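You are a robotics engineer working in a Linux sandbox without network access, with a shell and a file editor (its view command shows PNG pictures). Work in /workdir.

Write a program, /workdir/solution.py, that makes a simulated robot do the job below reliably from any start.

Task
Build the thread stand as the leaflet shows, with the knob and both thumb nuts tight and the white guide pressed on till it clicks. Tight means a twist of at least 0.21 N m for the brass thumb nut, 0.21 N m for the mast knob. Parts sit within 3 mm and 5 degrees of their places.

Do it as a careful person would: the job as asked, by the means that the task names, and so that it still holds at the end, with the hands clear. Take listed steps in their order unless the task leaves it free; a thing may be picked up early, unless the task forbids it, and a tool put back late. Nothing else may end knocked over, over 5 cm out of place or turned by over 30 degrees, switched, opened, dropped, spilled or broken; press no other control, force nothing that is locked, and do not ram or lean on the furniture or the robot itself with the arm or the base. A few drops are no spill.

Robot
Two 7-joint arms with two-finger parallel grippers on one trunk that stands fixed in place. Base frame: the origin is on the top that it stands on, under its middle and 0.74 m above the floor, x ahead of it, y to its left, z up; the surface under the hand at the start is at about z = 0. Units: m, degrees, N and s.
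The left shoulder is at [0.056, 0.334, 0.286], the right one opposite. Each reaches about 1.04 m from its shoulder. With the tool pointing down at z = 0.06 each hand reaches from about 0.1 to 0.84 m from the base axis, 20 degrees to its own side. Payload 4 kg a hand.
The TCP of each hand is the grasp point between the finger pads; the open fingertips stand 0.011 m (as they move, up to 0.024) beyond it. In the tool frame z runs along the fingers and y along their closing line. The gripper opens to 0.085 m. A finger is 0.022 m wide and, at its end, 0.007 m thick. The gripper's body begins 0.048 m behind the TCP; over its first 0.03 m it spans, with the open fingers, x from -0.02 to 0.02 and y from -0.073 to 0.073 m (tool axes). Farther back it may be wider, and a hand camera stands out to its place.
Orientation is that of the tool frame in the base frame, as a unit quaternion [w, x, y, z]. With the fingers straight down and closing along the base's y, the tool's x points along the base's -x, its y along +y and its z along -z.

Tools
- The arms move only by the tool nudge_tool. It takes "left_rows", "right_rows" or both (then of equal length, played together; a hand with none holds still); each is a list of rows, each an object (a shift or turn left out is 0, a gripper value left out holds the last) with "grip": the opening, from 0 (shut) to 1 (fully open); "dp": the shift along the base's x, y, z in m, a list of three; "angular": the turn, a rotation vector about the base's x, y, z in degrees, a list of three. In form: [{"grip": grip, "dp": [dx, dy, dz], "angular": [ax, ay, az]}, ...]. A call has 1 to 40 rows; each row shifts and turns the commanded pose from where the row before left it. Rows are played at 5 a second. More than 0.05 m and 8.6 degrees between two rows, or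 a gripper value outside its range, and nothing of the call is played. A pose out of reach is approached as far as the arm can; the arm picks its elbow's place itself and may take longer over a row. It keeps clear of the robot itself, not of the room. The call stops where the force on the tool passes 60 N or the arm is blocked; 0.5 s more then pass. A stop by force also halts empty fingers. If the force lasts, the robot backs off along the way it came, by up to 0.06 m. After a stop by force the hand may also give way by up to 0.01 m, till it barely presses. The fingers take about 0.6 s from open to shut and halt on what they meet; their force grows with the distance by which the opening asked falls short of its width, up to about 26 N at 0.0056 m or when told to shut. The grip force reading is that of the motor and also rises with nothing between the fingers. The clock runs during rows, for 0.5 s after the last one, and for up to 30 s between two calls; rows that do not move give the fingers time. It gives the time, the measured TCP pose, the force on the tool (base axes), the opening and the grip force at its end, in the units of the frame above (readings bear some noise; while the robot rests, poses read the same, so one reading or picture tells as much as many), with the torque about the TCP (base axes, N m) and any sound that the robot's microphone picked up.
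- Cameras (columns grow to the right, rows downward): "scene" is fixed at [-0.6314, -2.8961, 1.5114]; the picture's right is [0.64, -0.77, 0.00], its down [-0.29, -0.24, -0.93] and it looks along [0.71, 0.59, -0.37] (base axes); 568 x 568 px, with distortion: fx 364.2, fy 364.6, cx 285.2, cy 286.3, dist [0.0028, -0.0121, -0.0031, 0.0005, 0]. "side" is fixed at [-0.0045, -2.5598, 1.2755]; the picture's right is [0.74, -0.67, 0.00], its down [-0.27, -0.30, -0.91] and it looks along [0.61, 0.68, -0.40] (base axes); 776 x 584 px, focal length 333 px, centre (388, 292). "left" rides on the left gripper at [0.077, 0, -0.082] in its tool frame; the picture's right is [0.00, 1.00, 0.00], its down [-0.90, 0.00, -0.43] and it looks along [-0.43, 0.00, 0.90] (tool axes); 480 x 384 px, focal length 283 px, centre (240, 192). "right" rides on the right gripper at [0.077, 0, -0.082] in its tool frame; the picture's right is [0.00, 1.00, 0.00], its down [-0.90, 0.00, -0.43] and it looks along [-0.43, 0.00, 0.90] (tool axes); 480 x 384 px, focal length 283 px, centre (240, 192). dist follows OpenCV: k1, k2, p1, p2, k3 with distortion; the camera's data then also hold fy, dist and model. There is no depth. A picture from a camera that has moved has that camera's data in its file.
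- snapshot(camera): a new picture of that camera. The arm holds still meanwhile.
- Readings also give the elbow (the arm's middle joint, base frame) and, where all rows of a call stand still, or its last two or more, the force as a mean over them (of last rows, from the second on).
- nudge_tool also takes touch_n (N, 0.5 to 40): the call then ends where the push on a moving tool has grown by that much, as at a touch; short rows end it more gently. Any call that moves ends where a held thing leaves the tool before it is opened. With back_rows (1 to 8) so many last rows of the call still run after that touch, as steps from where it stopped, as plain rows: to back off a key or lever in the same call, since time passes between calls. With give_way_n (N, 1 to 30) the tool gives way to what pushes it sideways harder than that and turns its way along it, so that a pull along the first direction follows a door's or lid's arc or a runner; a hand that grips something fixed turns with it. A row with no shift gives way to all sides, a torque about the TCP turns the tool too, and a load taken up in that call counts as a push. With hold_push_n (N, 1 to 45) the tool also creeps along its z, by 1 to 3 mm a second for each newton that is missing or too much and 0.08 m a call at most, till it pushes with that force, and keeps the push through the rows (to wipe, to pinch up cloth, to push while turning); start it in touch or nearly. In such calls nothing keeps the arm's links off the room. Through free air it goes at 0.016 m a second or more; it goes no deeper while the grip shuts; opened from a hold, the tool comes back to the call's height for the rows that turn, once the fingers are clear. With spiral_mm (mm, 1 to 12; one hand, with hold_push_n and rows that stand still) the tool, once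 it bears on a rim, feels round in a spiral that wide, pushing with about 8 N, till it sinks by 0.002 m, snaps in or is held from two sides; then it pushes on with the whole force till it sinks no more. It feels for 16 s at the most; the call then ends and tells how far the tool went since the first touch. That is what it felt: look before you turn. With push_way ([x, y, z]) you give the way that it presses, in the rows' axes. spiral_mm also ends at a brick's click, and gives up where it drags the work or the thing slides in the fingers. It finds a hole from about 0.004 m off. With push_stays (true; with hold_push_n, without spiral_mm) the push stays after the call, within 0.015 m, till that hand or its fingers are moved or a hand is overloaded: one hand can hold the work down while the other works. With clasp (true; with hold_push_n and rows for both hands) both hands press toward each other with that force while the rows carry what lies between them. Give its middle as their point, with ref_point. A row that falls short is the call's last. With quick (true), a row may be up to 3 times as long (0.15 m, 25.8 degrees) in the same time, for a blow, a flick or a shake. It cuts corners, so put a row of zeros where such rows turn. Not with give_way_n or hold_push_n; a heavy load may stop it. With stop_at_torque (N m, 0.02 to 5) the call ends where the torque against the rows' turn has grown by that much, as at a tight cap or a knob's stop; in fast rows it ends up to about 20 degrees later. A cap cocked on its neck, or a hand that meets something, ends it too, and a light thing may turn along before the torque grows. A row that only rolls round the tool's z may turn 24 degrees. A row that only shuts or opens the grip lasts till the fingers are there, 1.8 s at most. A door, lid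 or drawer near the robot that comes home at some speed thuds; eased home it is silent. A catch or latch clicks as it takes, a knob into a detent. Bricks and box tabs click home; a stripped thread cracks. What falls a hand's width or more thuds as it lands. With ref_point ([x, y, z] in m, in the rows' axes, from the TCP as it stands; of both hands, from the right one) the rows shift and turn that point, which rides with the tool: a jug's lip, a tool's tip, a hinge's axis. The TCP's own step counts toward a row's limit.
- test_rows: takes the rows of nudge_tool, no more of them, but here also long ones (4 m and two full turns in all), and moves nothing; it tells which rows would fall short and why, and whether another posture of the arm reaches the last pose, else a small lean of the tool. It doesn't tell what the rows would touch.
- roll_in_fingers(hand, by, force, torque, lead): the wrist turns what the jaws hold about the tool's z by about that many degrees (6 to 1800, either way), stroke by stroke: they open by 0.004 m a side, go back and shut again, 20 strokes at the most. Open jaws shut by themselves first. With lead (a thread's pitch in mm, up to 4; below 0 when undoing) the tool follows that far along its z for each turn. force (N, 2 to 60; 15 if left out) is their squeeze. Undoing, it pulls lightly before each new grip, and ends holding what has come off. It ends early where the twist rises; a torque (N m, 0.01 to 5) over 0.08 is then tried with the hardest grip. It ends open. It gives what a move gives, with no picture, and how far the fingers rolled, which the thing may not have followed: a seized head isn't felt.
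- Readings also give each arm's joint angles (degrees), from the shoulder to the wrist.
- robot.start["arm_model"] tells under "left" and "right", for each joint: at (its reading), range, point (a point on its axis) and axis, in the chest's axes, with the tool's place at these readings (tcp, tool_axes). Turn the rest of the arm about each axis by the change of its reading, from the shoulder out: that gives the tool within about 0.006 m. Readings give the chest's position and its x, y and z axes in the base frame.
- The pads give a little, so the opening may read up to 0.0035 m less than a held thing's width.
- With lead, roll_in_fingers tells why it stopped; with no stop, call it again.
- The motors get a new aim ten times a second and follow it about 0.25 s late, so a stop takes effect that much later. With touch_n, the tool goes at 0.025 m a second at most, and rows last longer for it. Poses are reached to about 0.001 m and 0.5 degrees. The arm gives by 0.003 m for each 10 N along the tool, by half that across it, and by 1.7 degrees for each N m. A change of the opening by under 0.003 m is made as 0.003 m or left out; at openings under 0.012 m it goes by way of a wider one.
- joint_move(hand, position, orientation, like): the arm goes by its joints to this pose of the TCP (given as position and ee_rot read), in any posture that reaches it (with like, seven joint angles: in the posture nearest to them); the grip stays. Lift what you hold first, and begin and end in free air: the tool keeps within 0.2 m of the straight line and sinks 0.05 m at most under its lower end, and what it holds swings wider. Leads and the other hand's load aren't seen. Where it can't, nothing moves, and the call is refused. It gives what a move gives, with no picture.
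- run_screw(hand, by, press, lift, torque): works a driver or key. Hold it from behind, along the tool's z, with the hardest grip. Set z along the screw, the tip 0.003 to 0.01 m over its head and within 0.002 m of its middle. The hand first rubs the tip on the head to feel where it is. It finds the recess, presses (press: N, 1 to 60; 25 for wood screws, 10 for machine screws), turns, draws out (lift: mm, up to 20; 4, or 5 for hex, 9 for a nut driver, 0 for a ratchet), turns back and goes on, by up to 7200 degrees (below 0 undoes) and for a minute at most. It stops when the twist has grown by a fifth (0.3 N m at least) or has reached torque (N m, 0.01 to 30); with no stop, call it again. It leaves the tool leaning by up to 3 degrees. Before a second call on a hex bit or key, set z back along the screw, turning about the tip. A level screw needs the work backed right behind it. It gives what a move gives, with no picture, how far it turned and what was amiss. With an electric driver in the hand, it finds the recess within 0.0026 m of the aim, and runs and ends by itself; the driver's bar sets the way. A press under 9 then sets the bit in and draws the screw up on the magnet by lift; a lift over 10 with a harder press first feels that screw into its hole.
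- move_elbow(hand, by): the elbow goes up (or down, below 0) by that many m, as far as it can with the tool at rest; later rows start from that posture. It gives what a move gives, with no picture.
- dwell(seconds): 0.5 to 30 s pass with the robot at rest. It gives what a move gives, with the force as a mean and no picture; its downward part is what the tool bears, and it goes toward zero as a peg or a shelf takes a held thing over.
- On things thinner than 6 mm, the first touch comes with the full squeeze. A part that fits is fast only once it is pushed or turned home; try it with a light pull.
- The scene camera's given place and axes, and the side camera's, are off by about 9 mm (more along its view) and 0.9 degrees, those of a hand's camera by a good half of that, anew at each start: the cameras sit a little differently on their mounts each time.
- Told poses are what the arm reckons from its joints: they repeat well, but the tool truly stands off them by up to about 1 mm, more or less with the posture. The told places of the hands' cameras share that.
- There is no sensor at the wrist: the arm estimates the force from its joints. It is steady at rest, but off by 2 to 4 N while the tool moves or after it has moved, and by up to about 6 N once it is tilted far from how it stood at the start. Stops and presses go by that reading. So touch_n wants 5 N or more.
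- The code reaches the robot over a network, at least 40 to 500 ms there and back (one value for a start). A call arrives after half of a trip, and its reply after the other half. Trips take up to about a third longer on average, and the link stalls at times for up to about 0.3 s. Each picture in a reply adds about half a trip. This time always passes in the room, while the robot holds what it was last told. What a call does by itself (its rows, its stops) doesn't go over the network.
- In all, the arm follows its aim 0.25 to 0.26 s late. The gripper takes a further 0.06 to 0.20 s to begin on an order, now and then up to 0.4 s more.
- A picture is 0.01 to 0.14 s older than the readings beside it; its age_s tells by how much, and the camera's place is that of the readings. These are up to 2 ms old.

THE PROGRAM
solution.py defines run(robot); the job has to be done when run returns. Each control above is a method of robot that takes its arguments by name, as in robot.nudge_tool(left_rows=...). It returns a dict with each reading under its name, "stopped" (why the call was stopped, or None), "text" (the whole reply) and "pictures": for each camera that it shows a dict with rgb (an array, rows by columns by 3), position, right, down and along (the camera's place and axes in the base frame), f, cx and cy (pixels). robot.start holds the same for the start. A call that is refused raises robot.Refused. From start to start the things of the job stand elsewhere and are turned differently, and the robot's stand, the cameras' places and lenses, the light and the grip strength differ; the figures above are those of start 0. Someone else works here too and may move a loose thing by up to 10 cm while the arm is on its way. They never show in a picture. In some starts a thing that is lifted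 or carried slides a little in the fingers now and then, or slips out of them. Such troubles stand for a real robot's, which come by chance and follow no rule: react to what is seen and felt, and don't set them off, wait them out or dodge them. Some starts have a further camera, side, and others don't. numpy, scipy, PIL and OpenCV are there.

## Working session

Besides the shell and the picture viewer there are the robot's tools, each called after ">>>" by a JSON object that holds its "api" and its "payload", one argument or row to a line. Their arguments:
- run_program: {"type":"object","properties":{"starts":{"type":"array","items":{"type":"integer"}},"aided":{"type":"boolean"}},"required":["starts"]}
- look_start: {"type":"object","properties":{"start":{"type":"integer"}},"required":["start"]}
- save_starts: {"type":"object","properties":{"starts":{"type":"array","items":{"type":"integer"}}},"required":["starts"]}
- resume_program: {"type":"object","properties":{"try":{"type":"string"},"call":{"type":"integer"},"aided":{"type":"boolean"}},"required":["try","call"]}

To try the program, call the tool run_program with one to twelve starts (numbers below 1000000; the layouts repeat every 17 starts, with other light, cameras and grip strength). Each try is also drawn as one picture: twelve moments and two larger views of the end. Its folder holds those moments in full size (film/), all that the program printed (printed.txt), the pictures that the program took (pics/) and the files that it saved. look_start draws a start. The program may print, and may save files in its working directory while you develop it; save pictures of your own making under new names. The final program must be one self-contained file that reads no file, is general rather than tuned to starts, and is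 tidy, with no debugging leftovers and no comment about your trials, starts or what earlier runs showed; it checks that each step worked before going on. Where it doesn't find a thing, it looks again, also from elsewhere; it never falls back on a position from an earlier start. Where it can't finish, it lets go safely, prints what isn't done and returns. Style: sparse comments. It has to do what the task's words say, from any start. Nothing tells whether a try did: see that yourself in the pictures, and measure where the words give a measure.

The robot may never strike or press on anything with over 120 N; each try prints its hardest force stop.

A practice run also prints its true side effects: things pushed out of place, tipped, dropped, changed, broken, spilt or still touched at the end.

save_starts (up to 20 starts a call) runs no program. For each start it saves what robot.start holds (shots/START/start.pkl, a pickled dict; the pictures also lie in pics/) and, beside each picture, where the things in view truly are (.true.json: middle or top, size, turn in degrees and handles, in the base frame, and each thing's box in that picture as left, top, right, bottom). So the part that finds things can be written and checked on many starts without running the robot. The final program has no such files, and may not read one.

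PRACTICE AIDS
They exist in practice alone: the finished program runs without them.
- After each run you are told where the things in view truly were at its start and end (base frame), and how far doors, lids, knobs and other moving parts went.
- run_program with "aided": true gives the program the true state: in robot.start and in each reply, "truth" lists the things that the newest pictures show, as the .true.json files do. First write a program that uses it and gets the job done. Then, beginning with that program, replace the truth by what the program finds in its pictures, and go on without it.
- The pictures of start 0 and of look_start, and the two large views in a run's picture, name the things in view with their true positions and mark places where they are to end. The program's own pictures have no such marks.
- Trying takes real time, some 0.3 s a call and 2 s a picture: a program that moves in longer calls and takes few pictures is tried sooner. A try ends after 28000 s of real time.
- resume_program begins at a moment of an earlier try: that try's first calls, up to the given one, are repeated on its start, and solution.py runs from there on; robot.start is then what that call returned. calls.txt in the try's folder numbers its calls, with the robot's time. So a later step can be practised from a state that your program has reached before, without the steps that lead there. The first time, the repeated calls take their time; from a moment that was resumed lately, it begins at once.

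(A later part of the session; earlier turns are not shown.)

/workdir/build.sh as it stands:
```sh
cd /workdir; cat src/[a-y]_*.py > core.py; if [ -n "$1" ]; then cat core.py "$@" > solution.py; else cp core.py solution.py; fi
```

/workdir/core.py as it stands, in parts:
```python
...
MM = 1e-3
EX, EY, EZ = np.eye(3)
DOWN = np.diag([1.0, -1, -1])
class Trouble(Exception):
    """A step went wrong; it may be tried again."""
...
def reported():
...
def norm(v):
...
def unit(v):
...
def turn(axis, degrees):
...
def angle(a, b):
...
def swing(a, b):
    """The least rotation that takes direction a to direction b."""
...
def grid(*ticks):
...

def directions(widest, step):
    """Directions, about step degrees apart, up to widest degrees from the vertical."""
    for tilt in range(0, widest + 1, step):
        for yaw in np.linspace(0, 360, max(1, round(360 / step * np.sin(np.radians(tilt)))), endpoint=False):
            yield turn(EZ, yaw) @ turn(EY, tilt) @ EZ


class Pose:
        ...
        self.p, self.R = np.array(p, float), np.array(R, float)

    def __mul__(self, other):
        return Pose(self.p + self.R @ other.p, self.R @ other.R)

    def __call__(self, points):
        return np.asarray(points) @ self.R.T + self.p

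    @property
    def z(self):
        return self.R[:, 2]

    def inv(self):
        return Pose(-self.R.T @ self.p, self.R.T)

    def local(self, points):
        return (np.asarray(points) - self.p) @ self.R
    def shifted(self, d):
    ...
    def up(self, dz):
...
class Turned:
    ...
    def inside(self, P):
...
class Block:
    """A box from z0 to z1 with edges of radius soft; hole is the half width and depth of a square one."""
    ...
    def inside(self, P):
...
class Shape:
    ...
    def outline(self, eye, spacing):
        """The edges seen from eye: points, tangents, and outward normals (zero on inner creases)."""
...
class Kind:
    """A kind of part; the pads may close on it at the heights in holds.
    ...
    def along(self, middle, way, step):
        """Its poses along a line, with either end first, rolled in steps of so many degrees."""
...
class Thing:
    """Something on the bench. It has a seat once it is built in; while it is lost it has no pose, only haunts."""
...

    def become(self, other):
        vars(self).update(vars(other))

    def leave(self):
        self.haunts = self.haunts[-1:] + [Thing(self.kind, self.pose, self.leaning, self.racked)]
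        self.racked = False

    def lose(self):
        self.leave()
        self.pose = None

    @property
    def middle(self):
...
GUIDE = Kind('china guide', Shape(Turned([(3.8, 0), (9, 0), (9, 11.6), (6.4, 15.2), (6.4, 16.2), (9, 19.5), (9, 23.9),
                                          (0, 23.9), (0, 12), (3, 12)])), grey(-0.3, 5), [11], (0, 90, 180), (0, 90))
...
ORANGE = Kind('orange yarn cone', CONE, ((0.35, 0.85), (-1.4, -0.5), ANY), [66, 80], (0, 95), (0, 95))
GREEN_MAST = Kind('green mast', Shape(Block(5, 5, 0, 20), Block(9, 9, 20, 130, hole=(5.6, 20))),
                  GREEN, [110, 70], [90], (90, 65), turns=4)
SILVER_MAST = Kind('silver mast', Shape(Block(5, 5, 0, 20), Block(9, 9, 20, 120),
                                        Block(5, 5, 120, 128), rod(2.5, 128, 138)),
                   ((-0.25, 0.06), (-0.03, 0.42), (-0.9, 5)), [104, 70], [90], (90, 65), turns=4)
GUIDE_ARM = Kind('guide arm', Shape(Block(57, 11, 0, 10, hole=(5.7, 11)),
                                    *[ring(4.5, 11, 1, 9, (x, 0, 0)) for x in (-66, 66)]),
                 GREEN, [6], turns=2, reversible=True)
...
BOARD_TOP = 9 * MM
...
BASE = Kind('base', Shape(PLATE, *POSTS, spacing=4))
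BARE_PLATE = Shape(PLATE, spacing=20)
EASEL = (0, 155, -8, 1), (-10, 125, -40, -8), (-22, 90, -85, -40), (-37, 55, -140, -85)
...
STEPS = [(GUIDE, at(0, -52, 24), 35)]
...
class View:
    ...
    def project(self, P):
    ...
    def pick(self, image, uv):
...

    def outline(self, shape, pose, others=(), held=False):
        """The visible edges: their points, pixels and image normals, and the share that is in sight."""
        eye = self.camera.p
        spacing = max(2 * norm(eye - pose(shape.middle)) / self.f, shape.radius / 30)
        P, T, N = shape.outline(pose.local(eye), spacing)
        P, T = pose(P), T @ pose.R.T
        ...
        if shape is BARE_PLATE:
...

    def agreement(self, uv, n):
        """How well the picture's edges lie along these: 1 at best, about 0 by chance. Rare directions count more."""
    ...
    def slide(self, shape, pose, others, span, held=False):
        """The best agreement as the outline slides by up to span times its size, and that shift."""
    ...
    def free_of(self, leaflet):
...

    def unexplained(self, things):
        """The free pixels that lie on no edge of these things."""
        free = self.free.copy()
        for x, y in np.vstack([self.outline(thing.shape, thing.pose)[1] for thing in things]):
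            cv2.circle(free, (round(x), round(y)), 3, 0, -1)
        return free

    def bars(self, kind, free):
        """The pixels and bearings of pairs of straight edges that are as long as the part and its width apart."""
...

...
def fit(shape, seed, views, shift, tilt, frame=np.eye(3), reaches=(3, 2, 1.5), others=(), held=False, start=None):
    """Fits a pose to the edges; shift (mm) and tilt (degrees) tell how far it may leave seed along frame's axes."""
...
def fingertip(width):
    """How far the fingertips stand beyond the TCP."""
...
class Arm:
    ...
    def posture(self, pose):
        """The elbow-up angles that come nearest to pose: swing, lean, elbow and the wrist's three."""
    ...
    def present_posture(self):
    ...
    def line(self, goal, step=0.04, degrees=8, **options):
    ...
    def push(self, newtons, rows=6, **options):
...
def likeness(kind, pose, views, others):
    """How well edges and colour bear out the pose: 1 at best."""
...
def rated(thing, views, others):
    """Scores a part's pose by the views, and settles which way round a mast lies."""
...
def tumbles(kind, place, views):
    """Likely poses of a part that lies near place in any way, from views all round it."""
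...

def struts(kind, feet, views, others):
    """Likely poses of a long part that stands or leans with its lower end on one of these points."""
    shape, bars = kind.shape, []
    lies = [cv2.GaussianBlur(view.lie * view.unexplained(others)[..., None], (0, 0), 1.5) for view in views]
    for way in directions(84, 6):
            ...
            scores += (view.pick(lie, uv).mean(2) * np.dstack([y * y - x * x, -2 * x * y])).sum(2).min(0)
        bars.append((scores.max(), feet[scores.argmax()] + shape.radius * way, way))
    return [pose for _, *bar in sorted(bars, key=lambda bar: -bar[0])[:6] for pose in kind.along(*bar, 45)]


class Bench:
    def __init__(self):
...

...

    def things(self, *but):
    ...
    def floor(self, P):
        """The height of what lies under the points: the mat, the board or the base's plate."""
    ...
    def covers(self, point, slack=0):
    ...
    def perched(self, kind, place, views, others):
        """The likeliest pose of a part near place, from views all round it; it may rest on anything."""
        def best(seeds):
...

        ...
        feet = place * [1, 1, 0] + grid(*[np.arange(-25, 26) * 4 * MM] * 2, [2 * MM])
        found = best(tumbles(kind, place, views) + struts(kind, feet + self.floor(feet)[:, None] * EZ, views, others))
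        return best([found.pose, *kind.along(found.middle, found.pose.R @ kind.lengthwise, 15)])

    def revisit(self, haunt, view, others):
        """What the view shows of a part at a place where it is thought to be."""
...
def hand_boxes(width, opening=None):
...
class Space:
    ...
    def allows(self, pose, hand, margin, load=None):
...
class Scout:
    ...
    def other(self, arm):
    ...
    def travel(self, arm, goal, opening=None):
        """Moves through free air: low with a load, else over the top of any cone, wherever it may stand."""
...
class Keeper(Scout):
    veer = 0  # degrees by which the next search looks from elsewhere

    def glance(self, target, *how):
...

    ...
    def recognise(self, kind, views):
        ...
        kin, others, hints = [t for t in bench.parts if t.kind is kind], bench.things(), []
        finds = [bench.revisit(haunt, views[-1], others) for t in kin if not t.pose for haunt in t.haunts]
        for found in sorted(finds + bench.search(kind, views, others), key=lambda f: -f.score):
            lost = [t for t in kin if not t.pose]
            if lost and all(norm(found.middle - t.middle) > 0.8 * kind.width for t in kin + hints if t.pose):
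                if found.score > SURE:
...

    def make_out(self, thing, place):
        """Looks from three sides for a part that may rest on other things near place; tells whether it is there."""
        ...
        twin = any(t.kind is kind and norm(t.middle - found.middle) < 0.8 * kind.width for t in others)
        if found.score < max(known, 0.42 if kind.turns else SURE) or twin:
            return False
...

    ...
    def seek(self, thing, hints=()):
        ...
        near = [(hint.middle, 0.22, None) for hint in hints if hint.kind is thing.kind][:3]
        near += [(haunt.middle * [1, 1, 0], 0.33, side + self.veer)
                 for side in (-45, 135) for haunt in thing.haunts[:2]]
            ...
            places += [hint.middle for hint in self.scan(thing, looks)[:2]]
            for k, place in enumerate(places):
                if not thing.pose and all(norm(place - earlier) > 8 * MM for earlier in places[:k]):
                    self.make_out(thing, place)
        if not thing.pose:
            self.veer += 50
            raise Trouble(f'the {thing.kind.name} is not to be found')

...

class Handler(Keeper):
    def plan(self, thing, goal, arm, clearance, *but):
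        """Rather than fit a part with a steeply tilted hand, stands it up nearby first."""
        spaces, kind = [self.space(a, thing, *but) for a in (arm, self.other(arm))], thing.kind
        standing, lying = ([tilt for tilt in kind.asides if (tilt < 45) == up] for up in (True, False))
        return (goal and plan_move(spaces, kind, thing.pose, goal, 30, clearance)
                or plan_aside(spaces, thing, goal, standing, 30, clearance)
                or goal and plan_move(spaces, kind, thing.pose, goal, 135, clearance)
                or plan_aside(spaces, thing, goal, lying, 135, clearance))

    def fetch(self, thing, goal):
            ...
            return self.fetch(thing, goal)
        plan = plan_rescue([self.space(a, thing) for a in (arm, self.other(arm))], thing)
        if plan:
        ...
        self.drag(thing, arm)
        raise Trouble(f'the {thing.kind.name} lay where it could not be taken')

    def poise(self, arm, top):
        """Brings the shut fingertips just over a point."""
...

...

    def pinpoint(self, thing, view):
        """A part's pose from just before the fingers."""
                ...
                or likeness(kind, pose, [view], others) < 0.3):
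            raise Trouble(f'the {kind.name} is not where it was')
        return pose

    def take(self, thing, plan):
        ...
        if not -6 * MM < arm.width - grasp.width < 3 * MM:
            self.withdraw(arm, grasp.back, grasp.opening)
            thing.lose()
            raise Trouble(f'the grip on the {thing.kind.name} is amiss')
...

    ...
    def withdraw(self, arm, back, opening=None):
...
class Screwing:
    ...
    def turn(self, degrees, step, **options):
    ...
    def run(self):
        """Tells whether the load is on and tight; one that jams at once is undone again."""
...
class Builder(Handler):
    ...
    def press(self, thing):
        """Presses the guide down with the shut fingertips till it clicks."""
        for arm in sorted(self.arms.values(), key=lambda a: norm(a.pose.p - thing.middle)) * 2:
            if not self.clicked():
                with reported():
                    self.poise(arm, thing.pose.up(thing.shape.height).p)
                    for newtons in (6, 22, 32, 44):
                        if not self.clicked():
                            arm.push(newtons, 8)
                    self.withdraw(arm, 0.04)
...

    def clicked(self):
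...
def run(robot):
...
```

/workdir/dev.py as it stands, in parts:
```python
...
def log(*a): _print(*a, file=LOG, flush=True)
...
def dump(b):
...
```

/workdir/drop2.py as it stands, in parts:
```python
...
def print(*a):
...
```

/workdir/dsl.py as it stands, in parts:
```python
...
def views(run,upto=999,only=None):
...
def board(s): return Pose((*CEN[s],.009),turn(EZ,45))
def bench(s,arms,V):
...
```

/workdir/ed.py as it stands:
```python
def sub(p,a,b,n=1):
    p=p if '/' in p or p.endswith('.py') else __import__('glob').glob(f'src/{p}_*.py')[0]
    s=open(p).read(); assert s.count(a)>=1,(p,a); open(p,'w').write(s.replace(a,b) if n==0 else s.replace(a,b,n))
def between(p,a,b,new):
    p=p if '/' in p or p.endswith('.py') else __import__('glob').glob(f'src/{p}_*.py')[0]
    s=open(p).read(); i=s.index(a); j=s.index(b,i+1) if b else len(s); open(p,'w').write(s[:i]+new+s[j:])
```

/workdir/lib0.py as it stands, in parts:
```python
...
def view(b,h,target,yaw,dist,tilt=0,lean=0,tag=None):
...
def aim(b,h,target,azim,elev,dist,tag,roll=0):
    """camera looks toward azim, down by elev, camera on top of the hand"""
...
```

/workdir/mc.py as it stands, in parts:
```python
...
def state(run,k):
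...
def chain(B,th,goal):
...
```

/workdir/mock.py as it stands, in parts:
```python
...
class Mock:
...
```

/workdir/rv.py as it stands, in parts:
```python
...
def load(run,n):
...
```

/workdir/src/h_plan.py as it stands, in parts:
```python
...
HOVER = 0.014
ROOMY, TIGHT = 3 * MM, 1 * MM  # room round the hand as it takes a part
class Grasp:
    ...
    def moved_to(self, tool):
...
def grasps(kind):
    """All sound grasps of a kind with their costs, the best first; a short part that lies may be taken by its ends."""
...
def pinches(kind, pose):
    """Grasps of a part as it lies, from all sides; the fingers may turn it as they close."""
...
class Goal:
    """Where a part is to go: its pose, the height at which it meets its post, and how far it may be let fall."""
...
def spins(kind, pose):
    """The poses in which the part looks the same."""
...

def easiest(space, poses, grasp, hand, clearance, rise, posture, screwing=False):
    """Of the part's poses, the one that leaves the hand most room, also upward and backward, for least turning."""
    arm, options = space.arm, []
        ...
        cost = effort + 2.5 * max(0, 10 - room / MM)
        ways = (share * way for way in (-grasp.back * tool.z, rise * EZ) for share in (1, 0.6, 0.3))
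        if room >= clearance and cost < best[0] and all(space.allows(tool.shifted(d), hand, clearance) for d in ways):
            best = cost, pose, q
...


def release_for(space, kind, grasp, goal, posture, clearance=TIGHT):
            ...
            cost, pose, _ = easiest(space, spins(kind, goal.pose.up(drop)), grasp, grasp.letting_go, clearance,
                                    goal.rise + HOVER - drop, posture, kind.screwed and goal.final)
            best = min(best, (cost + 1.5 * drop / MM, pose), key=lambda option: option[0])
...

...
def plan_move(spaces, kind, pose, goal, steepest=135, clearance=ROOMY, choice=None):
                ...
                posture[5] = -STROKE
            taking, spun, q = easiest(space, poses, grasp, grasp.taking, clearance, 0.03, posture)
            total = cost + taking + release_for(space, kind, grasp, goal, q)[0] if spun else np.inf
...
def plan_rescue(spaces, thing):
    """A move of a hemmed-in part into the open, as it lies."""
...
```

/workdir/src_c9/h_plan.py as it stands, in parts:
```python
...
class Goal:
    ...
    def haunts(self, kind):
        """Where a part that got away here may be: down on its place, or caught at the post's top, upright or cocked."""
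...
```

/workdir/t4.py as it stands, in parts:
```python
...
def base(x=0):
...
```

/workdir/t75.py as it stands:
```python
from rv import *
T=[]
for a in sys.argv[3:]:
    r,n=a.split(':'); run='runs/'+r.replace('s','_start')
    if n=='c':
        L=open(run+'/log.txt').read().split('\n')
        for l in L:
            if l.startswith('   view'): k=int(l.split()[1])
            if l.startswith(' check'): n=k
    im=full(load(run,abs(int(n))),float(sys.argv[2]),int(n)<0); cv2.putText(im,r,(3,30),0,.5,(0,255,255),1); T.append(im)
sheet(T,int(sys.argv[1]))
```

```bash
cd /workdir && export OMP_NUM_THREADS=1 && cat > e7.py <<'E'
from ed import *
sub('h','''def easiest(space, poses, grasp, hand, clearance, rise, posture, screwing=False):
    """Of the part's poses, the one that leaves the hand most room, also upward and backward, for least turning."""''',
'''def easiest(space, poses, grasp, hand, clearance, onward, posture, screwing=False):
    """Of the part's poses, the one that leaves the hand most room, also onward and backward, for least turning."""''')
sub('h','''        ways = (share * way for way in (-grasp.back * tool.z, rise * EZ) for share in (1, 0.6, 0.3))
''','''        ways = (share * way for way in (-grasp.back * tool.z, onward)
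                for share in np.linspace(1, 0, max(3, int(norm(way) / 0.018)), endpoint=False))
''')
sub('h','goal.rise + HOVER - drop, posture,','(goal.rise + HOVER - drop) * EZ, posture,')
sub('h','clearance, 0.03, posture)','clearance, 0.03 * EZ, posture)')
open('src/h_plan.py','a').write('''

def plan_touch(spaces, top, onward):
    """An arm and a pose with its shut fingertips on a point and room to go onward; the hand leans if it must."""
    for lean, space in itertools.product(directions(40, 20), spaces):
        R = DOWN @ swing(EZ, lean)
        corner = fingertip(0) * EZ - (3 * R[2]).clip(-1, 1) * [9, 6, 0] * MM
        touch = grasps(GUIDE)[0][1].moved_to(Pose(-R @ corner, R))
        _, pose, _ = easiest(space, spins(GUIDE, Pose(top)), touch, hand_boxes(0), TIGHT, onward,
                             space.arm.present_posture())
        if pose:
            return space.arm, pose * touch.tool


def free_runs(bench, thing):
    """For each sector of the bench, the direction in which a part can slide farthest, and how far."""
    shape, steps = thing.shape, np.arange(31) * 5 * MM
    core = thing.pose(shape.middle + (shape.skin[::5] - shape.middle) * (1 - 4 * MM / np.ptp(shape.skin, axis=0)))
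    near = [t for t in bench.things(thing) if norm(t.middle - thing.middle) < t.shape.radius + 0.25]
    runs = []
    for yaw in range(-10, 350, 5):
        way = bench.board.R @ turn(EZ, yaw) @ EX
        P = core + steps[:, None, None] * way
        hits = np.any([bench.floor(P) > P[..., 2]] + [t.shape.inside(t.pose.local(P)) for t in near], 0).mean(1)
        free = (hits < hits[0] + 0.01) & [bench.covers(thing.middle + step * way, -0.1 * step) for step in steps]
        runs.append((way, 5 * MM * np.cumprod(free[1:]).sum()))
    return [max(runs[k + 2], *runs[k:k + 6], key=lambda run: run[1]) for k in range(0, 72, 6)]


def plan_drag(spaces, thing, tried):
    """The shortest untried pull that brings a hemmed-in part to where it can be taken, else a long one.

    Returns the pull, an arm and the pose of its fingertips."""
    kind, skin = thing.kind, thing.pose(thing.shape.skin)
    choice = [grasp for _, grasp in pinches(kind, thing.pose)
              if (thing.pose * grasp.tool)(grasp.taking.corners)[..., 2].min() > skin[:, 2].min() + MM][:40]
    runs = [run for run in free_runs(spaces[0].bench, thing) if all(angle(run[0], way) > 20 for way in tried)]

    def frees(pull):
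        return any(space.allows(thing.pose.shifted(pull) * grasp.tool, grasp.taking, ROOMY)
                   for grasp in choice for space in spaces)

    freeing = (min(far, length + 0.012) * way for length in np.arange(1, 15) * 0.01
               for way, far in sorted(runs, key=lambda run: -run[1]) if far >= length and frees(length * way))
    longest = (np.clip(far, 0.02, 0.07) * way for way, far in sorted(runs, key=lambda run: -run[1])[:4])
    for pull in itertools.chain(itertools.islice(freeing, 8), longest):
        for offset in (0, 0.035, -0.035) if kind.turns else (0,):
            spot = thing.pose(kind.shape.middle + offset * kind.lengthwise)[:2]
            touch = plan_touch(spaces, [*spot, skin[norm(skin[:, :2] - spot) < 0.012, 2].max()], pull)
            if touch:
                return pull, *touch
''')
between('k','    def poise(self','    def pinpoint','''    def poise(self, arm, touch):
        """Brings the shut fingertips just over the pose in which they touch something."""
        self.travel(arm, touch.shifted(-0.03 * touch.z), 0)
        arm.line(touch.up(7 * MM))

    def drag(self, thing, spaces):
        """Draws a part away from what hems it in, with the fingertips pressed lightly on its top."""
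        plan = plan_drag(spaces, thing, [pull for place, pull in self.pulls if norm(place - thing.middle) < 8 * MM])
        if not plan:
            raise Trouble(f'no room for the fingertips on the {thing.kind.name}')
        pull, arm, touch = plan
        self.pulls += [(thing.middle, pull), (thing.middle + pull, -pull)]
        self.poise(arm, touch)
        arm.push(7, 8)
        arm.line(arm.aim.shifted(pull), 4 * MM, hold_push_n=7, push_way=[0, 0, -1])
        self.withdraw(arm, 0.04)
        thing.pose = thing.pose.shifted(pull)
        thing.lose()

''')
between('k','        plan = plan_rescue(','        raise Trouble(f\'the {thing.kind.name} lay where','''        plan = plan_rescue(self.spaces(arm, thing), thing)
        if plan:
            self.take(thing, plan)
            return plan.goal
        self.drag(thing, self.spaces(arm, thing))
''')
sub('k','''class Handler(Keeper):
''','''class Handler(Keeper):
    def __init__(self, robot):
        super().__init__(robot)
        self.pulls = []

    def spaces(self, arm, *but):
        return [self.space(a, *but) for a in (arm, self.other(arm))]

''')
sub('k','spaces, kind = [self.space(a, thing, *but) for a in (arm, self.other(arm))], thing.kind','spaces, kind = self.spaces(arm, thing, *but), thing.kind')
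between('l','        for arm in sorted(self.arms.values(), key=lambda a: norm(a.pose.p - thing.middle)) * 2:','                    for newtons in','''        for arm in sorted(self.arms.values(), key=lambda a: norm(a.pose.p - thing.middle)) * 2:
            plan = not self.clicked() and plan_touch(self.spaces(arm, thing), top, 0.03 * EZ)
            if plan:
                with reported():
                    arm, touch = plan
                    self.poise(arm, touch)
''')
sub('l','''till it clicks."""
''','''till it clicks."""
        top = thing.pose.up(thing.shape.height + MM).p
''')
E
python3 e7.py; sh build.sh; awk 'length>120{print FILENAME": "FNR}' src/*; cat > bl.py <<'E'
from rv import *
import mock,time
def builder(r,n,full=False):
    v=load('runs/'+r.replace('s','_start'),n); b=v.bench
    m=mock.Mock(0); m.start.update(v.state['start']); B=Builder(m); B.bench=b
    for h,a in B.arms.items(): a.aim=a.pose=P(v.state['arms'][h][2]); a.joints[6]=a.side*a.posture(a.aim)[5]
    if full:
        for kind,place,_ in STEPS[:9]:
            t=next(t for t in b.parts if t.kind is kind and not t.seat); t.seat=place; t.pose=b.base.pose*place
    return B,b,v
def uv(b,p): return (b.board.local(p)*1e3).round().astype(int).tolist()
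E
cat > t76.py <<'E'
from bl import *
for r,n,k in (('030s90',116,GUIDE_ARM),('030s97',129,GUIDE_ARM),('030s77',94,GUIDE_ARM),('030s77',147,GUIDE_ARM),('030s82',140,GUIDE_ARM),('030s76',168,GUIDE_ARM),('030s79',169,GUIDE_ARM),('030s92',57,GREEN_MAST))[int(sys.argv[1])::2]:
    B,b,v=builder(r,n,True); t=next(t for t in b.parts if t.kind is k)
    kind,place,entry=next(s for s in STEPS if s[0] is k); goal=Goal(kind.shape,b.base.pose*place,BOARD_TOP+entry*MM)
    for _ in range(3):
        t0=time.time(); sp=B.spaces(B.arms['left'],t); p=plan_drag(sp,t,[pull for place,pull in B.pulls if norm(place-t.middle)<.008]); dt=time.time()-t0
        if not p: print(r,'none',dt); break
        B.pulls+=[(t.middle+p[0],-p[0])]; o=uv(b,t.middle); t.pose=t.pose.shifted(p[0])
        q=B.plan(t,goal,p[1],ROOMY) or B.plan(t,goal,p[1],TIGHT) or plan_rescue(sp,t)
        print(r,o,'->',uv(b,t.middle),p[1].hand,'lean',round(angle(p[2].z,-EZ)),f'{dt:.1f}s',q and (round(q.cost),q.grasp.tilt,(q.grasp.tool.p*1e3).round()))
        if q: break
E
python3 t76.py 0 > a.txt & python3 t76.py 1; wait; cat a.txt
```

```text
030s97 [5, -90, 5] -> [-67, -90, 5] left lean 20 4.2s (65, 0, array([-66.,  -0.,  25.]))
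030s77 [7, -91, 5] -> [89, -91, 5] left lean 0 3.9s (58, 0, array([-40.,   0.,  26.]))
030s76 [-1, -95, 10] -> [111, -95, 10] left lean 0 4.7s None
030s76 [111, -95, 10] -> [133, -95, 10] left lean 0 3.4s None
030s76 [133, -95, 10] -> [155, -93, 10] left lean 0 3.4s None
030s92 [-89, -104, 13] -> [-111, -104, 13] left lean 0 3.6s None
030s92 [-111, -104, 13] -> [-133, -104, 13] left lean 0 3.6s None
030s92 [-133, -104, 13] -> [-154, -99, 13] left lean 0 3.5s None
030s90 [4, -8, 19] -> [-66, -8, 19] left lean 20 107.3s (91, 15, array([53.,  0., 24.]))
030s77 [6, -82, 13] -> [118, -82, 13] left lean 20 5.1s None
030s77 [118, -82, 13] -> [140, -82, 13] left lean 0 3.4s None
030s77 [140, -82, 13] -> [162, -82, 13] left lean 0 3.3s None
030s82 [-33, -92, 5] -> [-85, -92, 5] left lean 0 3.7s (57, 0, array([40.,  0., 26.]))
030s79 [-1, -96, 11] -> [111, -96, 11] left lean 0 4.4s None
030s79 [111, -96, 11] -> [133, -94, 11] left lean 0 3.6s None
030s79 [133, -94, 11] -> [155, -92, 11] left lean 0 3.4s None
```

```bash
cd /workdir && export OMP_NUM_THREADS=1 && cat > e8.py <<'E'
from ed import *
between('h','def plan_drag(',None,'''def plan_drag(spaces, thing, tried):
    """The shortest untried pull that brings a hemmed-in part to where it can be taken, else a long one.

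    Pulls across the part come first, as they lay it flat. Returns the pull, an arm and its fingertips' pose."""
    kind, skin, length = thing.kind, thing.pose(thing.shape.skin), thing.pose.R @ thing.kind.lengthwise
    tools = [(thing.pose * grasp.tool, grasp.taking) for _, grasp in pinches(kind, thing.pose)]
    tools = [(tool, hand) for tool, hand in tools if tool(hand.corners)[..., 2].min() > skin[:, 2].min() + MM
             and abs((tool.p - thing.middle) @ length) < 0.045][:40]
    runs = [run for run in free_runs(spaces[0].bench, thing) if all(angle(run[0], way) > 20 for way in tried)]
    runs.sort(key=lambda run: 0.02 * abs(run[0] @ length) - min(run[1], 0.04) - 0.05 * run[1])
    spots = [(thing.middle + offset * length)[:2] for offset in ((0, 0.035, -0.035) if kind.turns else (0,))]
    tops = [[*spot, skin[norm(skin[:, :2] - spot) < 0.012, 2].max()] for spot in spots]
    tops = [top for top in tops if plan_touch(spaces, top, MM * EZ)]

    def frees(pull):
        return any(space.allows(tool.shifted(pull), hand, ROOMY) for tool, hand in tools for space in spaces)

    freeing = (min(far, step + 0.012) * way for step in np.arange(1, 15) * 0.01
               for way, far in runs if far >= step and frees(step * way))
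    others = (np.clip(far, 0.02, 0.07) * way for way, far in runs[:4])
    for pull in itertools.chain(itertools.islice(freeing, 6), others) if tops else ():
        for touch in filter(None, (plan_touch(spaces, top, pull) for top in tops)):
            return pull, *touch
''')
sub('j','''    veer = 0  # degrees by which the next search looks from elsewhere
''','''    def __init__(self, robot):
        super().__init__(robot)
        self.veer = 0  # degrees by which the next search looks from elsewhere
        self.blanks = []  # places where a part seemed to be and was not

    def doubted(self, found):
        return sum(kind is found.kind and norm(place - found.middle) < 0.01 for kind, place in self.blanks) > 1
''')
sub('j','''        finds = [bench.revisit(haunt, views[-1], others) for t in kin if not t.pose for haunt in t.haunts]
''','''        finds = [bench.revisit(haunt, views[-1], others) for t in kin if not t.pose for haunt in t.haunts
                 if kind.turns < 4 or abs(unit(haunt.middle - views[-1].camera.p) @ haunt.pose.z) < 0.93]
''')
sub('j','''            lost = [t for t in kin if not t.pose]
''','''            lost = [t for t in kin if not t.pose and not self.doubted(found)]
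''')
sub('j','SURE) or twin:','SURE) or twin or self.doubted(found):')
sub('j','''            self.veer += 50
''','''            self.veer, self.blanks = self.veer + 50, []
''')
sub('k','''            raise Trouble(f'the {kind.name} is not where it was')
''','''            self.blanks.append((kind, thing.middle))
            if self.doubted(thing):
                thing.lose()
            raise Trouble(f'the {kind.name} is not where it was')
''')
sub('k','''            self.withdraw(arm, grasp.back, grasp.opening)
''','''            self.blanks += [(thing.kind, thing.middle)] * bool(arm.width < 2 * MM)
            self.withdraw(arm, grasp.back, grasp.opening)
''')
E
python3 e8.py; sh build.sh; awk 'length>120{print FILENAME": "FNR}' src/*; python3 t76.py 0 > a.txt & python3 t76.py 1; wait; cat a.txt; python3 dg.py 030s84 6 400 | grep -v "plan: none\|follow_b" | sed 's/green mast //' | cut -c1-80 | awk 'NR>3' | head -48
```

```text
030s97 [5, -90, 5] -> [87, -90, 5] left lean 0 4.2s (57, 0, array([-40.,   0.,  26.]))
030s77 [7, -91, 5] -> [89, -91, 5] left lean 0 3.8s (58, 0, array([-40.,   0.,  26.]))
030s76 [-1, -95, 10] -> [111, -95, 10] left lean 0 4.4s None
030s76 [111, -95, 10] -> [111, -117, 10] left lean 0 3.4s None
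030s76 [111, -117, 10] -> [111, -139, 10] left lean 0 3.8s None
030s92 [-89, -104, 13] -> [-111, -104, 13] left lean 0 4.0s None
030s92 [-111, -104, 13] -> [-130, -115, 13] left lean 0 3.7s None
030s92 [-130, -115, 13] -> [-141, -134, 13] left lean 0 3.8s None
030s90 [4, -8, 19] -> [-66, -8, 19] left lean 20 86.7s (91, 15, array([53.,  0., 24.]))
030s77 [6, -82, 13] -> [118, -82, 13] left lean 20 5.2s None
030s77 [118, -82, 13] -> [118, -104, 13] left lean 0 3.5s None
030s77 [118, -104, 13] -> [118, -126, 13] left lean 0 3.6s None
030s82 [-33, -92, 5] -> [-95, -92, 5] left lean 0 4.1s (57, 0, array([40.,  0., 26.]))
030s79 [-1, -96, 11] -> [-113, -96, 11] left lean 0 4.4s None
030s79 [-113, -96, 11] -> [-113, -118, 11] left lean 0 3.5s None
030s79 [-113, -118, 11] -> [-113, -140, 11] left lean 0 3.3s None
DROP 13 [-40,-9,204]
!! the slipped out
v71 make_out: False at [-41,-9,41] LOST | true [-44,1,79] t8 (16s)
v74 make_out: False at [-345,-109,65] LOST | true [-44,1,79] t8 (15s)
v77 make_out: False at [-353,-151,9] LOST | true [-44,1,79] t8 (16s)
v80 make_out: False at [-95,-9,23] LOST | true [-44,1,79] t8 (17s)
v93 seek: [106,5,24] t86 s0.50 (125s)
v94 check: False LOSTL | true [-44,1,79] t8
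v97 make_out: False at [106,5,24] LOST | true [-44,1,79] t8 (17s)
v103 make_out: False at [106,5,41] LOST | true [-44,1,79] t8 (18s)
v115 seek: [105,5,23] t88 s0.52 (55s)
v116 check: False LOSTL | true [-44,1,79] t8
v119 make_out: False at [105,5,23] LOST | true [-44,1,79] t8 (17s)
v126 make_out: False at [105,5,41] LOST | true [-44,1,79] t8 (17s)
v129 make_out: False at [-14,-100,12] LOST | true [-44,1,79] t8 (17s)
v176 make_out: False at [-205,131,0] LOST | true [-44,1,79] t8 (15s)
v179 make_out: False at [-103,20,22] LOST | true [-44,1,79] t8 (16s)
!! the is not to be found
v186 make_out: False at [105,5,41] LOST | true [-44,1,79] t8 (16s)
v189 make_out: False at [-131,105,37] LOST | true [-44,1,79] t8 (15s)
v192 make_out: False at [-4,101,13] LOST | true [-44,1,79] t8 (14s)
v241 make_out: False at [-331,-149,9] LOST | true [-44,1,79] t8 (15s)
v244 make_out: False at [-116,18,24] LOST | true [-44,1,79] t8 (15s)
!! the is not to be found
v252 make_out: False at [105,5,41] LOST | true [-44,1,79] t8 (14s)
v255 make_out: False at [-29,-140,25] LOST | true [-44,1,79] t8 (15s)
v258 make_out: False at [-13,-100,12] LOST | true [-44,1,79] t8 (16s)
v263 seek: [-35,66,22] t90 s0.51 (66s)
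v264 check: False LOST | true [-44,1,79] t8
v267 make_out: False at [-35,66,22] LOST | true [-44,1,79] t8 (16s)
v274 make_out: False at [-35,66,41] LOST | true [-44,1,79] t8 (16s)
v277 make_out: False at [-34,102,17] LOST | true [-44,1,79] t8 (15s)
v282 seek: [-41,70,58] t122 s0.58 (53s)
v283 check: False LOSTL | true [-44,1,79] t8
v286 make_out: False at [-41,70,58] LOST | true [-44,1,79] t8 (15s)
v292 make_out: False at [-41,70,41] LOST | true [-44,1,79] t8 (13s)
v312 seek: [-114,-7,20] t100 s0.63 (73s)
v313 check: False [-114,-6,22] t101 s0.63L | [-1,0,-1] t101
v314 check: False [-114,-6,22] t101 s0.63L | [-1,0,-1] t101
v317 make_out: False at [-114,-6,22] [-114,-6,22] t101 s0.63 | [-1,0,-1] t101 (1
plan: right cost 93 tilt 60 to [0,32,17]
!! the slipped out
v320 seek: [-113,-21,21] t95 s0.50 (3s)
v321 check: False [-109,-21,23] t103 s0.59L | [-1,1,-0] t103
v322 check: False [-108,-21,22] t103 s0.59L | [-1,1,0] t103
v325 make_out: False at [-109,-21,23] [-108,-21,22] t103 s0.59 | [-1,1,0] t103 (
plan: right cost 118 tilt 60 to [0,32,17]
v327 fit_held: [-0,-0,-0] [-0,-0,-0] e0.75 [0,-0,0] tilt 1
```

```bash
cd /workdir && export OMP_NUM_THREADS=1 && python3 t75.py 4 0.62 030s84:69 030s84:70 030s84:71 030s84:-93 030s84:78 030s84:79 030s84:80 030s84:-283; cat > t77.py <<'E'
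from bl import *
run='runs/030_start84'
for ns in ((69,70,71),(78,79,80),(177,178,179),(242,243,244)):
    V=[load(run,n) for n in ns]; b=V[0].bench; O=b.things(); k=GREEN_MAST
    o=next(o for v in V for o in v.truth if o['name']=='green mast'); c=np.array(o['centre'])
    seeds=[p for w in directions(8,4) for p in k.along(c,w,22.5) if p.z[2]>0]
    seeds.sort(key=lambda p:-likeness(k,p,V,O))
    T=max((rated(Thing(k,fit(k.shape,s,V,1,2,others=O),True,True),V,O) for s in seeds[:8]),key=lambda t:t.score)
    feet=c*[1,1,0]+grid(*[np.arange(-25,26)*4*MM]*2,[2*MM]); S=struts(k,feet+b.floor(feet)[:,None]*EZ,V,O)
    print(uv(b,T.middle),round(T.score,2),[(round(v.agreement(*v.outline(k.shape,T.pose,O)[1:3]),2).item(),round(v.outline(k.shape,T.pose,O)[3],2).item()) for v in V],[(uv(b,s(k.shape.middle)),round(angle(s.z,EZ))) for s in S[::4]])
E
python3 t77.py
```

```text
[-45, 1, 79] 0.62 [(0.73, 1.0), (0.85, 1.0), (0.74, 0.6)] [([-118, 131, 0], 84), ([22, 134, 0], 84), ([23, 132, 7], 78), ([-124, 132, 0], 84), ([30, 132, 0], 84), ([24, 130, 0], 84)]
[-44, 1, 80] 0.62 [(0.74, 0.93), (0.82, 1.0), (0.76, 0.61)] [([-107, 131, 0], 84), ([-110, 126, 13], 72), ([-124, 132, 0], 84), ([-95, 128, 7], 78), ([-107, 128, 7], 78), ([-111, 127, 7], 78)]
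[-43, 1, 80] 0.56 [(0.57, 0.89), (0.8, 1.0), (0.83, 0.55)] [([-118, 131, 0], 84), ([-124, 132, 0], 84), ([-120, 131, 7], 78), ([-113, 129, 13], 72), ([-103, 129, 7], 78), ([-116, 127, 20], 66)]
[-43, 1, 80] 0.61 [(0.71, 0.9), (0.83, 1.0), (0.84, 0.55)] [([-107, 131, 0], 84), ([-124, 132, 0], 84), ([-118, 129, 13], 72), ([-111, 132, 7], 78), ([-115, 131, 7], 78), ([-109, 133, 0], 84)]
```

View /workdir/v.png

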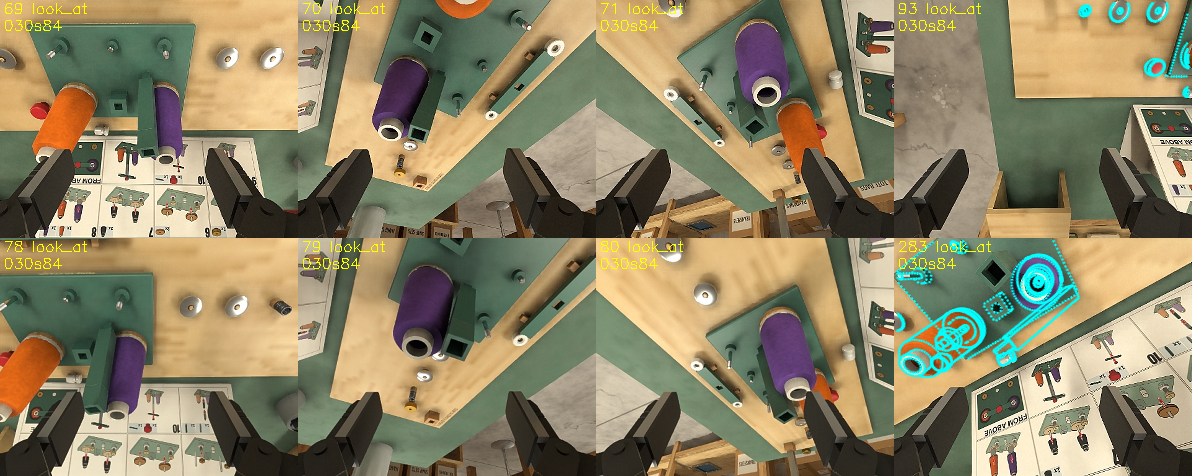

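```bash
cd /workdir && export OMP_NUM_THREADS=1 && cat > e9.py <<'E'
from ed import *
between('d','    def unexplained(','    def bars(','''    def unexplained(self, things):
        """How much each pixel's edge counts in a search: little where it is one of these things' own."""
        weight = self.free.astype(np.float32)
        for x, y in np.vstack([self.outline(thing.shape, thing.pose, fine=True)[1] for thing in things]):
            cv2.circle(weight, (round(x), round(y)), 3, 0.2, -1)
        return weight

''')
sub('d','def outline(self, shape, pose, others=(), held=False):','def outline(self, shape, pose, others=(), held=False, fine=False):')
sub('d','self.f, shape.radius / 30)','self.f, 0 if fine else shape.radius / 30)')
sub('c','''BARE_PLATE =''','''BOARD = Kind('board', Shape(Block(400, 140, -9, 0, at=(0, -20)), spacing=50))
BARE_PLATE =''')
sub('f','def struts(kind, feet, views, others):','def struts(kind, feet, views, weights):')
sub('f','[cv2.GaussianBlur(view.lie * view.unexplained(others)[..., None], (0, 0), 1.5) for view in views]','[cv2.GaussianBlur(view.lie * weight[..., None], (0, 0), 1.5) for view, weight in zip(views, weights)]')
between('f','        bars.append((scores.max(), feet','class Bench:','''        bars.append((-scores.max(), *feet[scores.argmax()] + shape.radius * way, *0.06 * way))
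    return [pose for bar in distinct(np.array(sorted(bars))[:, 1:], 0.015)[:8]
            for pose in kind.along(bar[:3], bar[3:], 45)]


''')
sub('a','def directions(','''def distinct(points, apart):
    """The points that lie that far from all that are kept before them."""
    kept = []
    for point in points:
        kept += [point] * all(norm(point - other) > apart for other in kept)
    return kept


def directions(''')
sub('f','''        found = best(tumbles(kind, place, views) + struts(kind, feet + self.floor(feet)[:, None] * EZ, views, others))
''','''        weights = [view.unexplained([*others, Thing(BOARD, self.board)]) * view.free_of(self.leaflet) for view in views]
        found = best(tumbles(kind, place, views) + struts(kind, feet + self.floor(feet)[:, None] * EZ, views, weights))
''')
between('c','    def become','    @property','''    def become(self, other):
        vars(self).update(vars(other), haunts=self.haunts)

    def leave(self, remembered=0):
        self.haunts = self.haunts[:remembered] + [Thing(self.kind, self.pose, self.leaning, self.racked)]
        self.racked = False

    def lose(self):
        self.leave(2)
        self.pose = None

''')
between('j','        near += [(haunt.middle','        far = [','''        last = distinct([haunt.middle * [1, 1, 0] for haunt in thing.haunts[::-1]], 0.03)
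        near += [(place, 0.33, side + self.veer) for side in (-45, 135) for place in last]
''')
between('j','            for k, place in enumerate(places):','                    self.make_out(thing, place)','''            for place in distinct(places, 8 * MM):
                if not thing.pose:
''')
sub('t77.py','EZ,V,O)','EZ,V,[v.unexplained([*O,Thing(BOARD,b.board)])*v.free_of(b.leaflet) for v in V])')
sub('t77.py',',[(round(v.agreement(*v.outline(k.shape,T.pose,O)[1:3]),2).item(),round(v.outline(k.shape,T.pose,O)[3],2).item()) for v in V]','')
sub('t77.py','S[::4]','S[:16:4]')
E
python3 e9.py; sh build.sh; awk 'length>120{print FILENAME": "FNR}' src/*; python3 t77.py > a.txt & python3 t72.py 108,159,227,230,433,156; wait; cat a.txt; grep -n "haunts" src/*
```

```text
108 [-28.   4.  37.] [-105.   -50.8   65.2] 6 0.37 15.9
156 [27. 88. 24.] [21.9 81.8 59.2] 88 0.26 16.5
159 [-88. -92.  36.] [-110.2  -54.    65.1] 0 0.61 16.2
227 [-53. -82.  23.] [-110.5  -53.9   65.2] 0 0.62 16.0
230 [-116. -120.    9.] [-110.1  -53.5   64.9] 0 0.57 16.2
433 [-26. -87.  19.] [-110.   -53.9   64.8] 0 0.62 16.3
[-45, 1, 79] 0.62 [([19, -84, 22], 72), ([14, -95, 9], 84), ([10, -81, 29], 66), ([12, -84, 22], 84)]
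[-44, 1, 80] 0.62 [([15, -92, 16], 78), ([-32, -90, 9], 84), ([16, -98, 9], 84), ([0, -90, 16], 78)]
[-43, 1, 80] 0.56 [([-114, -7, 54], 54), ([-102, -31, 35], 60), ([-28, 73, 59], 48), ([-107, -19, 42], 66)]
[-43, 1, 80] 0.61 [([-34, 73, 59], 48), ([-102, -25, 29], 66), ([-101, -3, 22], 84), ([-49, -18, 76], 24)]
src/c_parts.py:35:    """Something on the bench. It has a seat once it is built in; while it is lost it has no pose, only haunts."""
src/c_parts.py:39:        self.views, self.score, self.seat, self.haunts = [], 0, None, []
src/c_parts.py:42:        vars(self).update(vars(other), haunts=self.haunts)
src/c_parts.py:45:        self.haunts = self.haunts[:remembered] + [Thing(self.kind, self.pose, self.leaning, self.racked)]
src/j_keep.py:33:        finds = [bench.revisit(haunt, views[-1], others) for t in kin if not t.pose for haunt in t.haunts
src/j_keep.py:79:        last = distinct([haunt.middle * [1, 1, 0] for haunt in thing.haunts[::-1]], 0.03)
src/j_keep.py:84:                   for haunt in thing.haunts[::-1] if haunt.racked or thing.kind.turns]
src/k_handle.py:111:        caught = thing.kind.screwed and thing.haunts[-1].racked
src/l_build.py:224:                if not thing.pose and thing.haunts and goal.bears(thing.haunts[-1]):
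src/l_build.py:225:                    thing.haunts[2:] = [Thing(kind, goal.pose.up(rise), racked=True) for rise in (0, goal.rise)]
```

```bash
cd /workdir && export OMP_NUM_THREADS=1 && cat > t78.py <<'E'
from bl import *
cases=[('029s92',n,GREEN_MAST) for n in (108,159,230,433)]+[('030s84',n,GREEN_MAST) for n in (71,80,179,244)]+[('030s92',89,SILVER_MAST),('030s76',62,SILVER_MAST),('030s83',56,GREEN_MAST)]
out=[]
for r,n,k in cases:
    V=[load('runs/'+r.replace('s','_start'),m) for m in (n-2,n-1,n)]; b=V[0].bench; O=[t for t in b.things() if t.kind is not k]
    c=b.board([-.110,-.054,.065]) if r[2]=='9' else np.array(next(o for v in V for o in v.truth if o['name']==k.name)['centre'])
    seeds=sorted((p for w in directions(8,4) for p in k.along(c,w,22.5) if p.z[2]>0),key=lambda p:-likeness(k,p,V,O))
    T=max((rated(Thing(k,fit(k.shape,s,V,1,2,others=O),True,True),V,O) for s in seeds[:6]),key=lambda t:t.score)
    out.append((r,n,k.name,T.pose.p,T.pose.R,T.score))
pickle.dump(out,open('struts.pkl','wb')); print([round(o[-1],2).item() for o in out])
E
cat > t79.py <<'E'
from bl import *
for r,n,kn,p,R,sc in pickle.load(open('struts.pkl','rb'))[int(sys.argv[1])::2]:
    k=kinds[kn]; T=Pose(p,R); V=[load('runs/'+r.replace('s','_start'),m) for m in (n-2,n-1,n)]; b=V[0].bench; O=[t for t in b.things() if t.kind is not k]
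    c=T(k.shape.middle); feet=c*[1,1,0]+[.013,.021,0]+grid(*[np.arange(-25,26)*4*MM]*2,[2*MM]); feet+=b.floor(feet)[:,None]*EZ
    W=[v.unexplained([*O,Thing(BOARD,b.board)])*v.free_of(b.leaflet) for v in V]
    lies=[cv2.GaussianBlur(v.lie*w[...,None],(0,0),1.2) for v,w in zip(V,W)]
    S={m:[] for m in('min','mean','top2','mean3')}; ways=list(directions(84,6))
    for way in ways:
        axes=feet[:,None]+np.linspace(.5,1.8,6)[:,None]*k.shape.radius*way; acc={m:0 for m in S}
        for v,lie in zip(V,lies):
            side=unit(np.cross(way,feet-v.camera.p))[:,None]
            uv=v.project(np.array([axes+s*MM*side for s in (-12,-9.5,9.5,12)]))
            x,y=unit(uv[:,:,-1]-uv[:,:,0]).transpose(2,0,1)
            e=(v.pick(lie,uv).mean(2)*np.dstack([y*y-x*x,-2*x*y])).sum(2); l,rr=e[:2].max(0),e[2:].max(0)
            acc['min']+=np.minimum(l,rr); acc['mean']+=l+rr; acc['top2']+=np.log(l.clip(0)+.1)+np.log(rr.clip(0)+.1); acc['mean3']+=np.log(l.clip(0)+rr.clip(0)+.1)
        for m in S: S[m].append(acc[m])
    res=[]
    for m in S:
        A=np.array(S[m]); idx=np.argsort(-A.ravel())[:3000]; i,j=np.unravel_index(idx,A.shape); Wy=np.array(ways)[i]
        D=np.array(distinct(np.c_[feet[j]+k.shape.radius*Wy,.06*Wy][:600],.012)); d=norm(D-np.r_[c,.06*T.z])
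        res.append((m,int(np.argmax(d<.008)) if (d<.008).any() else -1))
    print(r,n,res)
E
python3 t78.py; python3 t79.py 0 > a.txt & python3 t79.py 1; wait; cat a.txt
```

```text
[0.66, 0.61, 0.57, 0.62, 0.62, 0.62, 0.56, 0.61, 0.51, 0.53, 0.61]
029s92 159 [('min', 0), ('mean', 0), ('top2', 0), ('mean3', 0)]
029s92 433 [('min', 0), ('mean', 0), ('top2', 0), ('mean3', 0)]
030s84 80 [('min', 10), ('mean', 15), ('top2', 36), ('mean3', 36)]
030s84 244 [('min', 38), ('mean', 3), ('top2', 2), ('mean3', 1)]
030s76 62 [('min', 0), ('mean', 0), ('top2', 0), ('mean3', 0)]
029s92 108 [('min', 0), ('mean', 0), ('top2', 0), ('mean3', 0)]
029s92 230 [('min', 0), ('mean', 0), ('top2', 0), ('mean3', 0)]
030s84 71 [('min', 0), ('mean', 3), ('top2', 3), ('mean3', 9)]
030s84 179 [('min', 80), ('mean', 8), ('top2', 25), ('mean3', 5)]
030s92 89 [('min', 0), ('mean', 0), ('top2', 0), ('mean3', 0)]
030s83 56 [('min', 0), ('mean', 0), ('top2', 0), ('mean3', 0)]
```

```bash
cd /workdir && export OMP_NUM_THREADS=1 && cat > e10.py <<'E'
from ed import *
between('f','def struts(','class Bench:','''def struts(kind, feet, views, weights, others):
    """Likely poses of a long part that stands or leans with its lower end on one of these points."""
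    shape, bars = kind.shape, []
    lies = [cv2.GaussianBlur(view.lie * weight[..., None], (0, 0), 1.2) for view, weight in zip(views, weights)]
    for way in directions(84, 6):
        axes, scores = feet[:, None] + np.linspace(0.5, 1.8, 6)[:, None] * shape.radius * way, 0
        for view, lie in zip(views, lies):
            side = MM * unit(np.cross(way, feet - view.camera.p))[:, None]
            uv = view.project(np.array([axes + offset * side for offset in (-12, -9.5, 9.5, 12)]))
            x, y = unit(uv[:, :, -1] - uv[:, :, 0]).transpose(2, 0, 1)
            edges = (view.pick(lie, uv).mean(2) * np.dstack([y * y - x * x, -2 * x * y])).sum(2)
            scores += edges[:2].max(0) + edges[2:].max(0)
        bars += [(-scores[k], *feet[k] + shape.radius * way, *0.06 * way) for k in np.argsort(-scores)[:8]]
    poses = [pose for bar in distinct(np.array(sorted(bars))[:600, 1:], 0.012)[:40]
             for pose in kind.along(bar[:3], bar[3:], 30)]
    return sorted(poses, key=lambda pose: -sum(view.slide(shape, pose, others, 0.05)[0] for view in views))[:12]


''')
between('f','        found = best(tumbles(kind, place, views) + struts','        return best([found','''        found = best(tumbles(kind, place, views) + struts(kind, feet, views, weights, others))
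''')
sub('f','''        weights = [view.unex''','''        feet[:, 2] += self.floor(feet)
        weights = [view.unex''')
E
python3 e10.py; sh build.sh; awk 'length>120{print FILENAME": "FNR}' src/*; cat > t80.py <<'E'
from bl import *
for r,n,kn,p,R,sc in pickle.load(open('struts.pkl','rb'))[int(sys.argv[1])::2]:
    k=kinds[kn]; T=Pose(p,R); V=[load('runs/'+r.replace('s','_start'),m) for m in (n-2,n-1,n)]; b=V[0].bench; O=[t for t in b.things() if t.kind is not k]
    c=T(k.shape.middle); t0=time.time(); f=b.perched(k,c*[1,1,0]+[.033,.021,.05],V,O)
    print(r,n,f'{norm(f.middle-c)*1e3:.1f}mm {angle(f.pose.z,T.z):.0f}deg {f.score:.2f}/{sc:.2f} {time.time()-t0:.0f}s')
E
python3 t80.py 0 > a.txt & python3 t80.py 1; wait; cat a.txt
```

```text
029s92 159 0.0mm 0deg 0.61/0.61 23s
029s92 433 0.0mm 0deg 0.63/0.62 24s
030s84 80 0.1mm 0deg 0.62/0.62 21s
030s84 244 0.0mm 0deg 0.61/0.61 20s
030s76 62 0.1mm 0deg 0.53/0.53 22s
029s92 108 0.0mm 0deg 0.66/0.66 22s
029s92 230 0.0mm 0deg 0.57/0.57 22s
030s84 71 0.1mm 0deg 0.61/0.62 20s
030s84 179 0.0mm 0deg 0.56/0.56 20s
030s92 89 0.1mm 0deg 0.51/0.51 22s
030s83 56 0.0mm 0deg 0.61/0.61 21s
```

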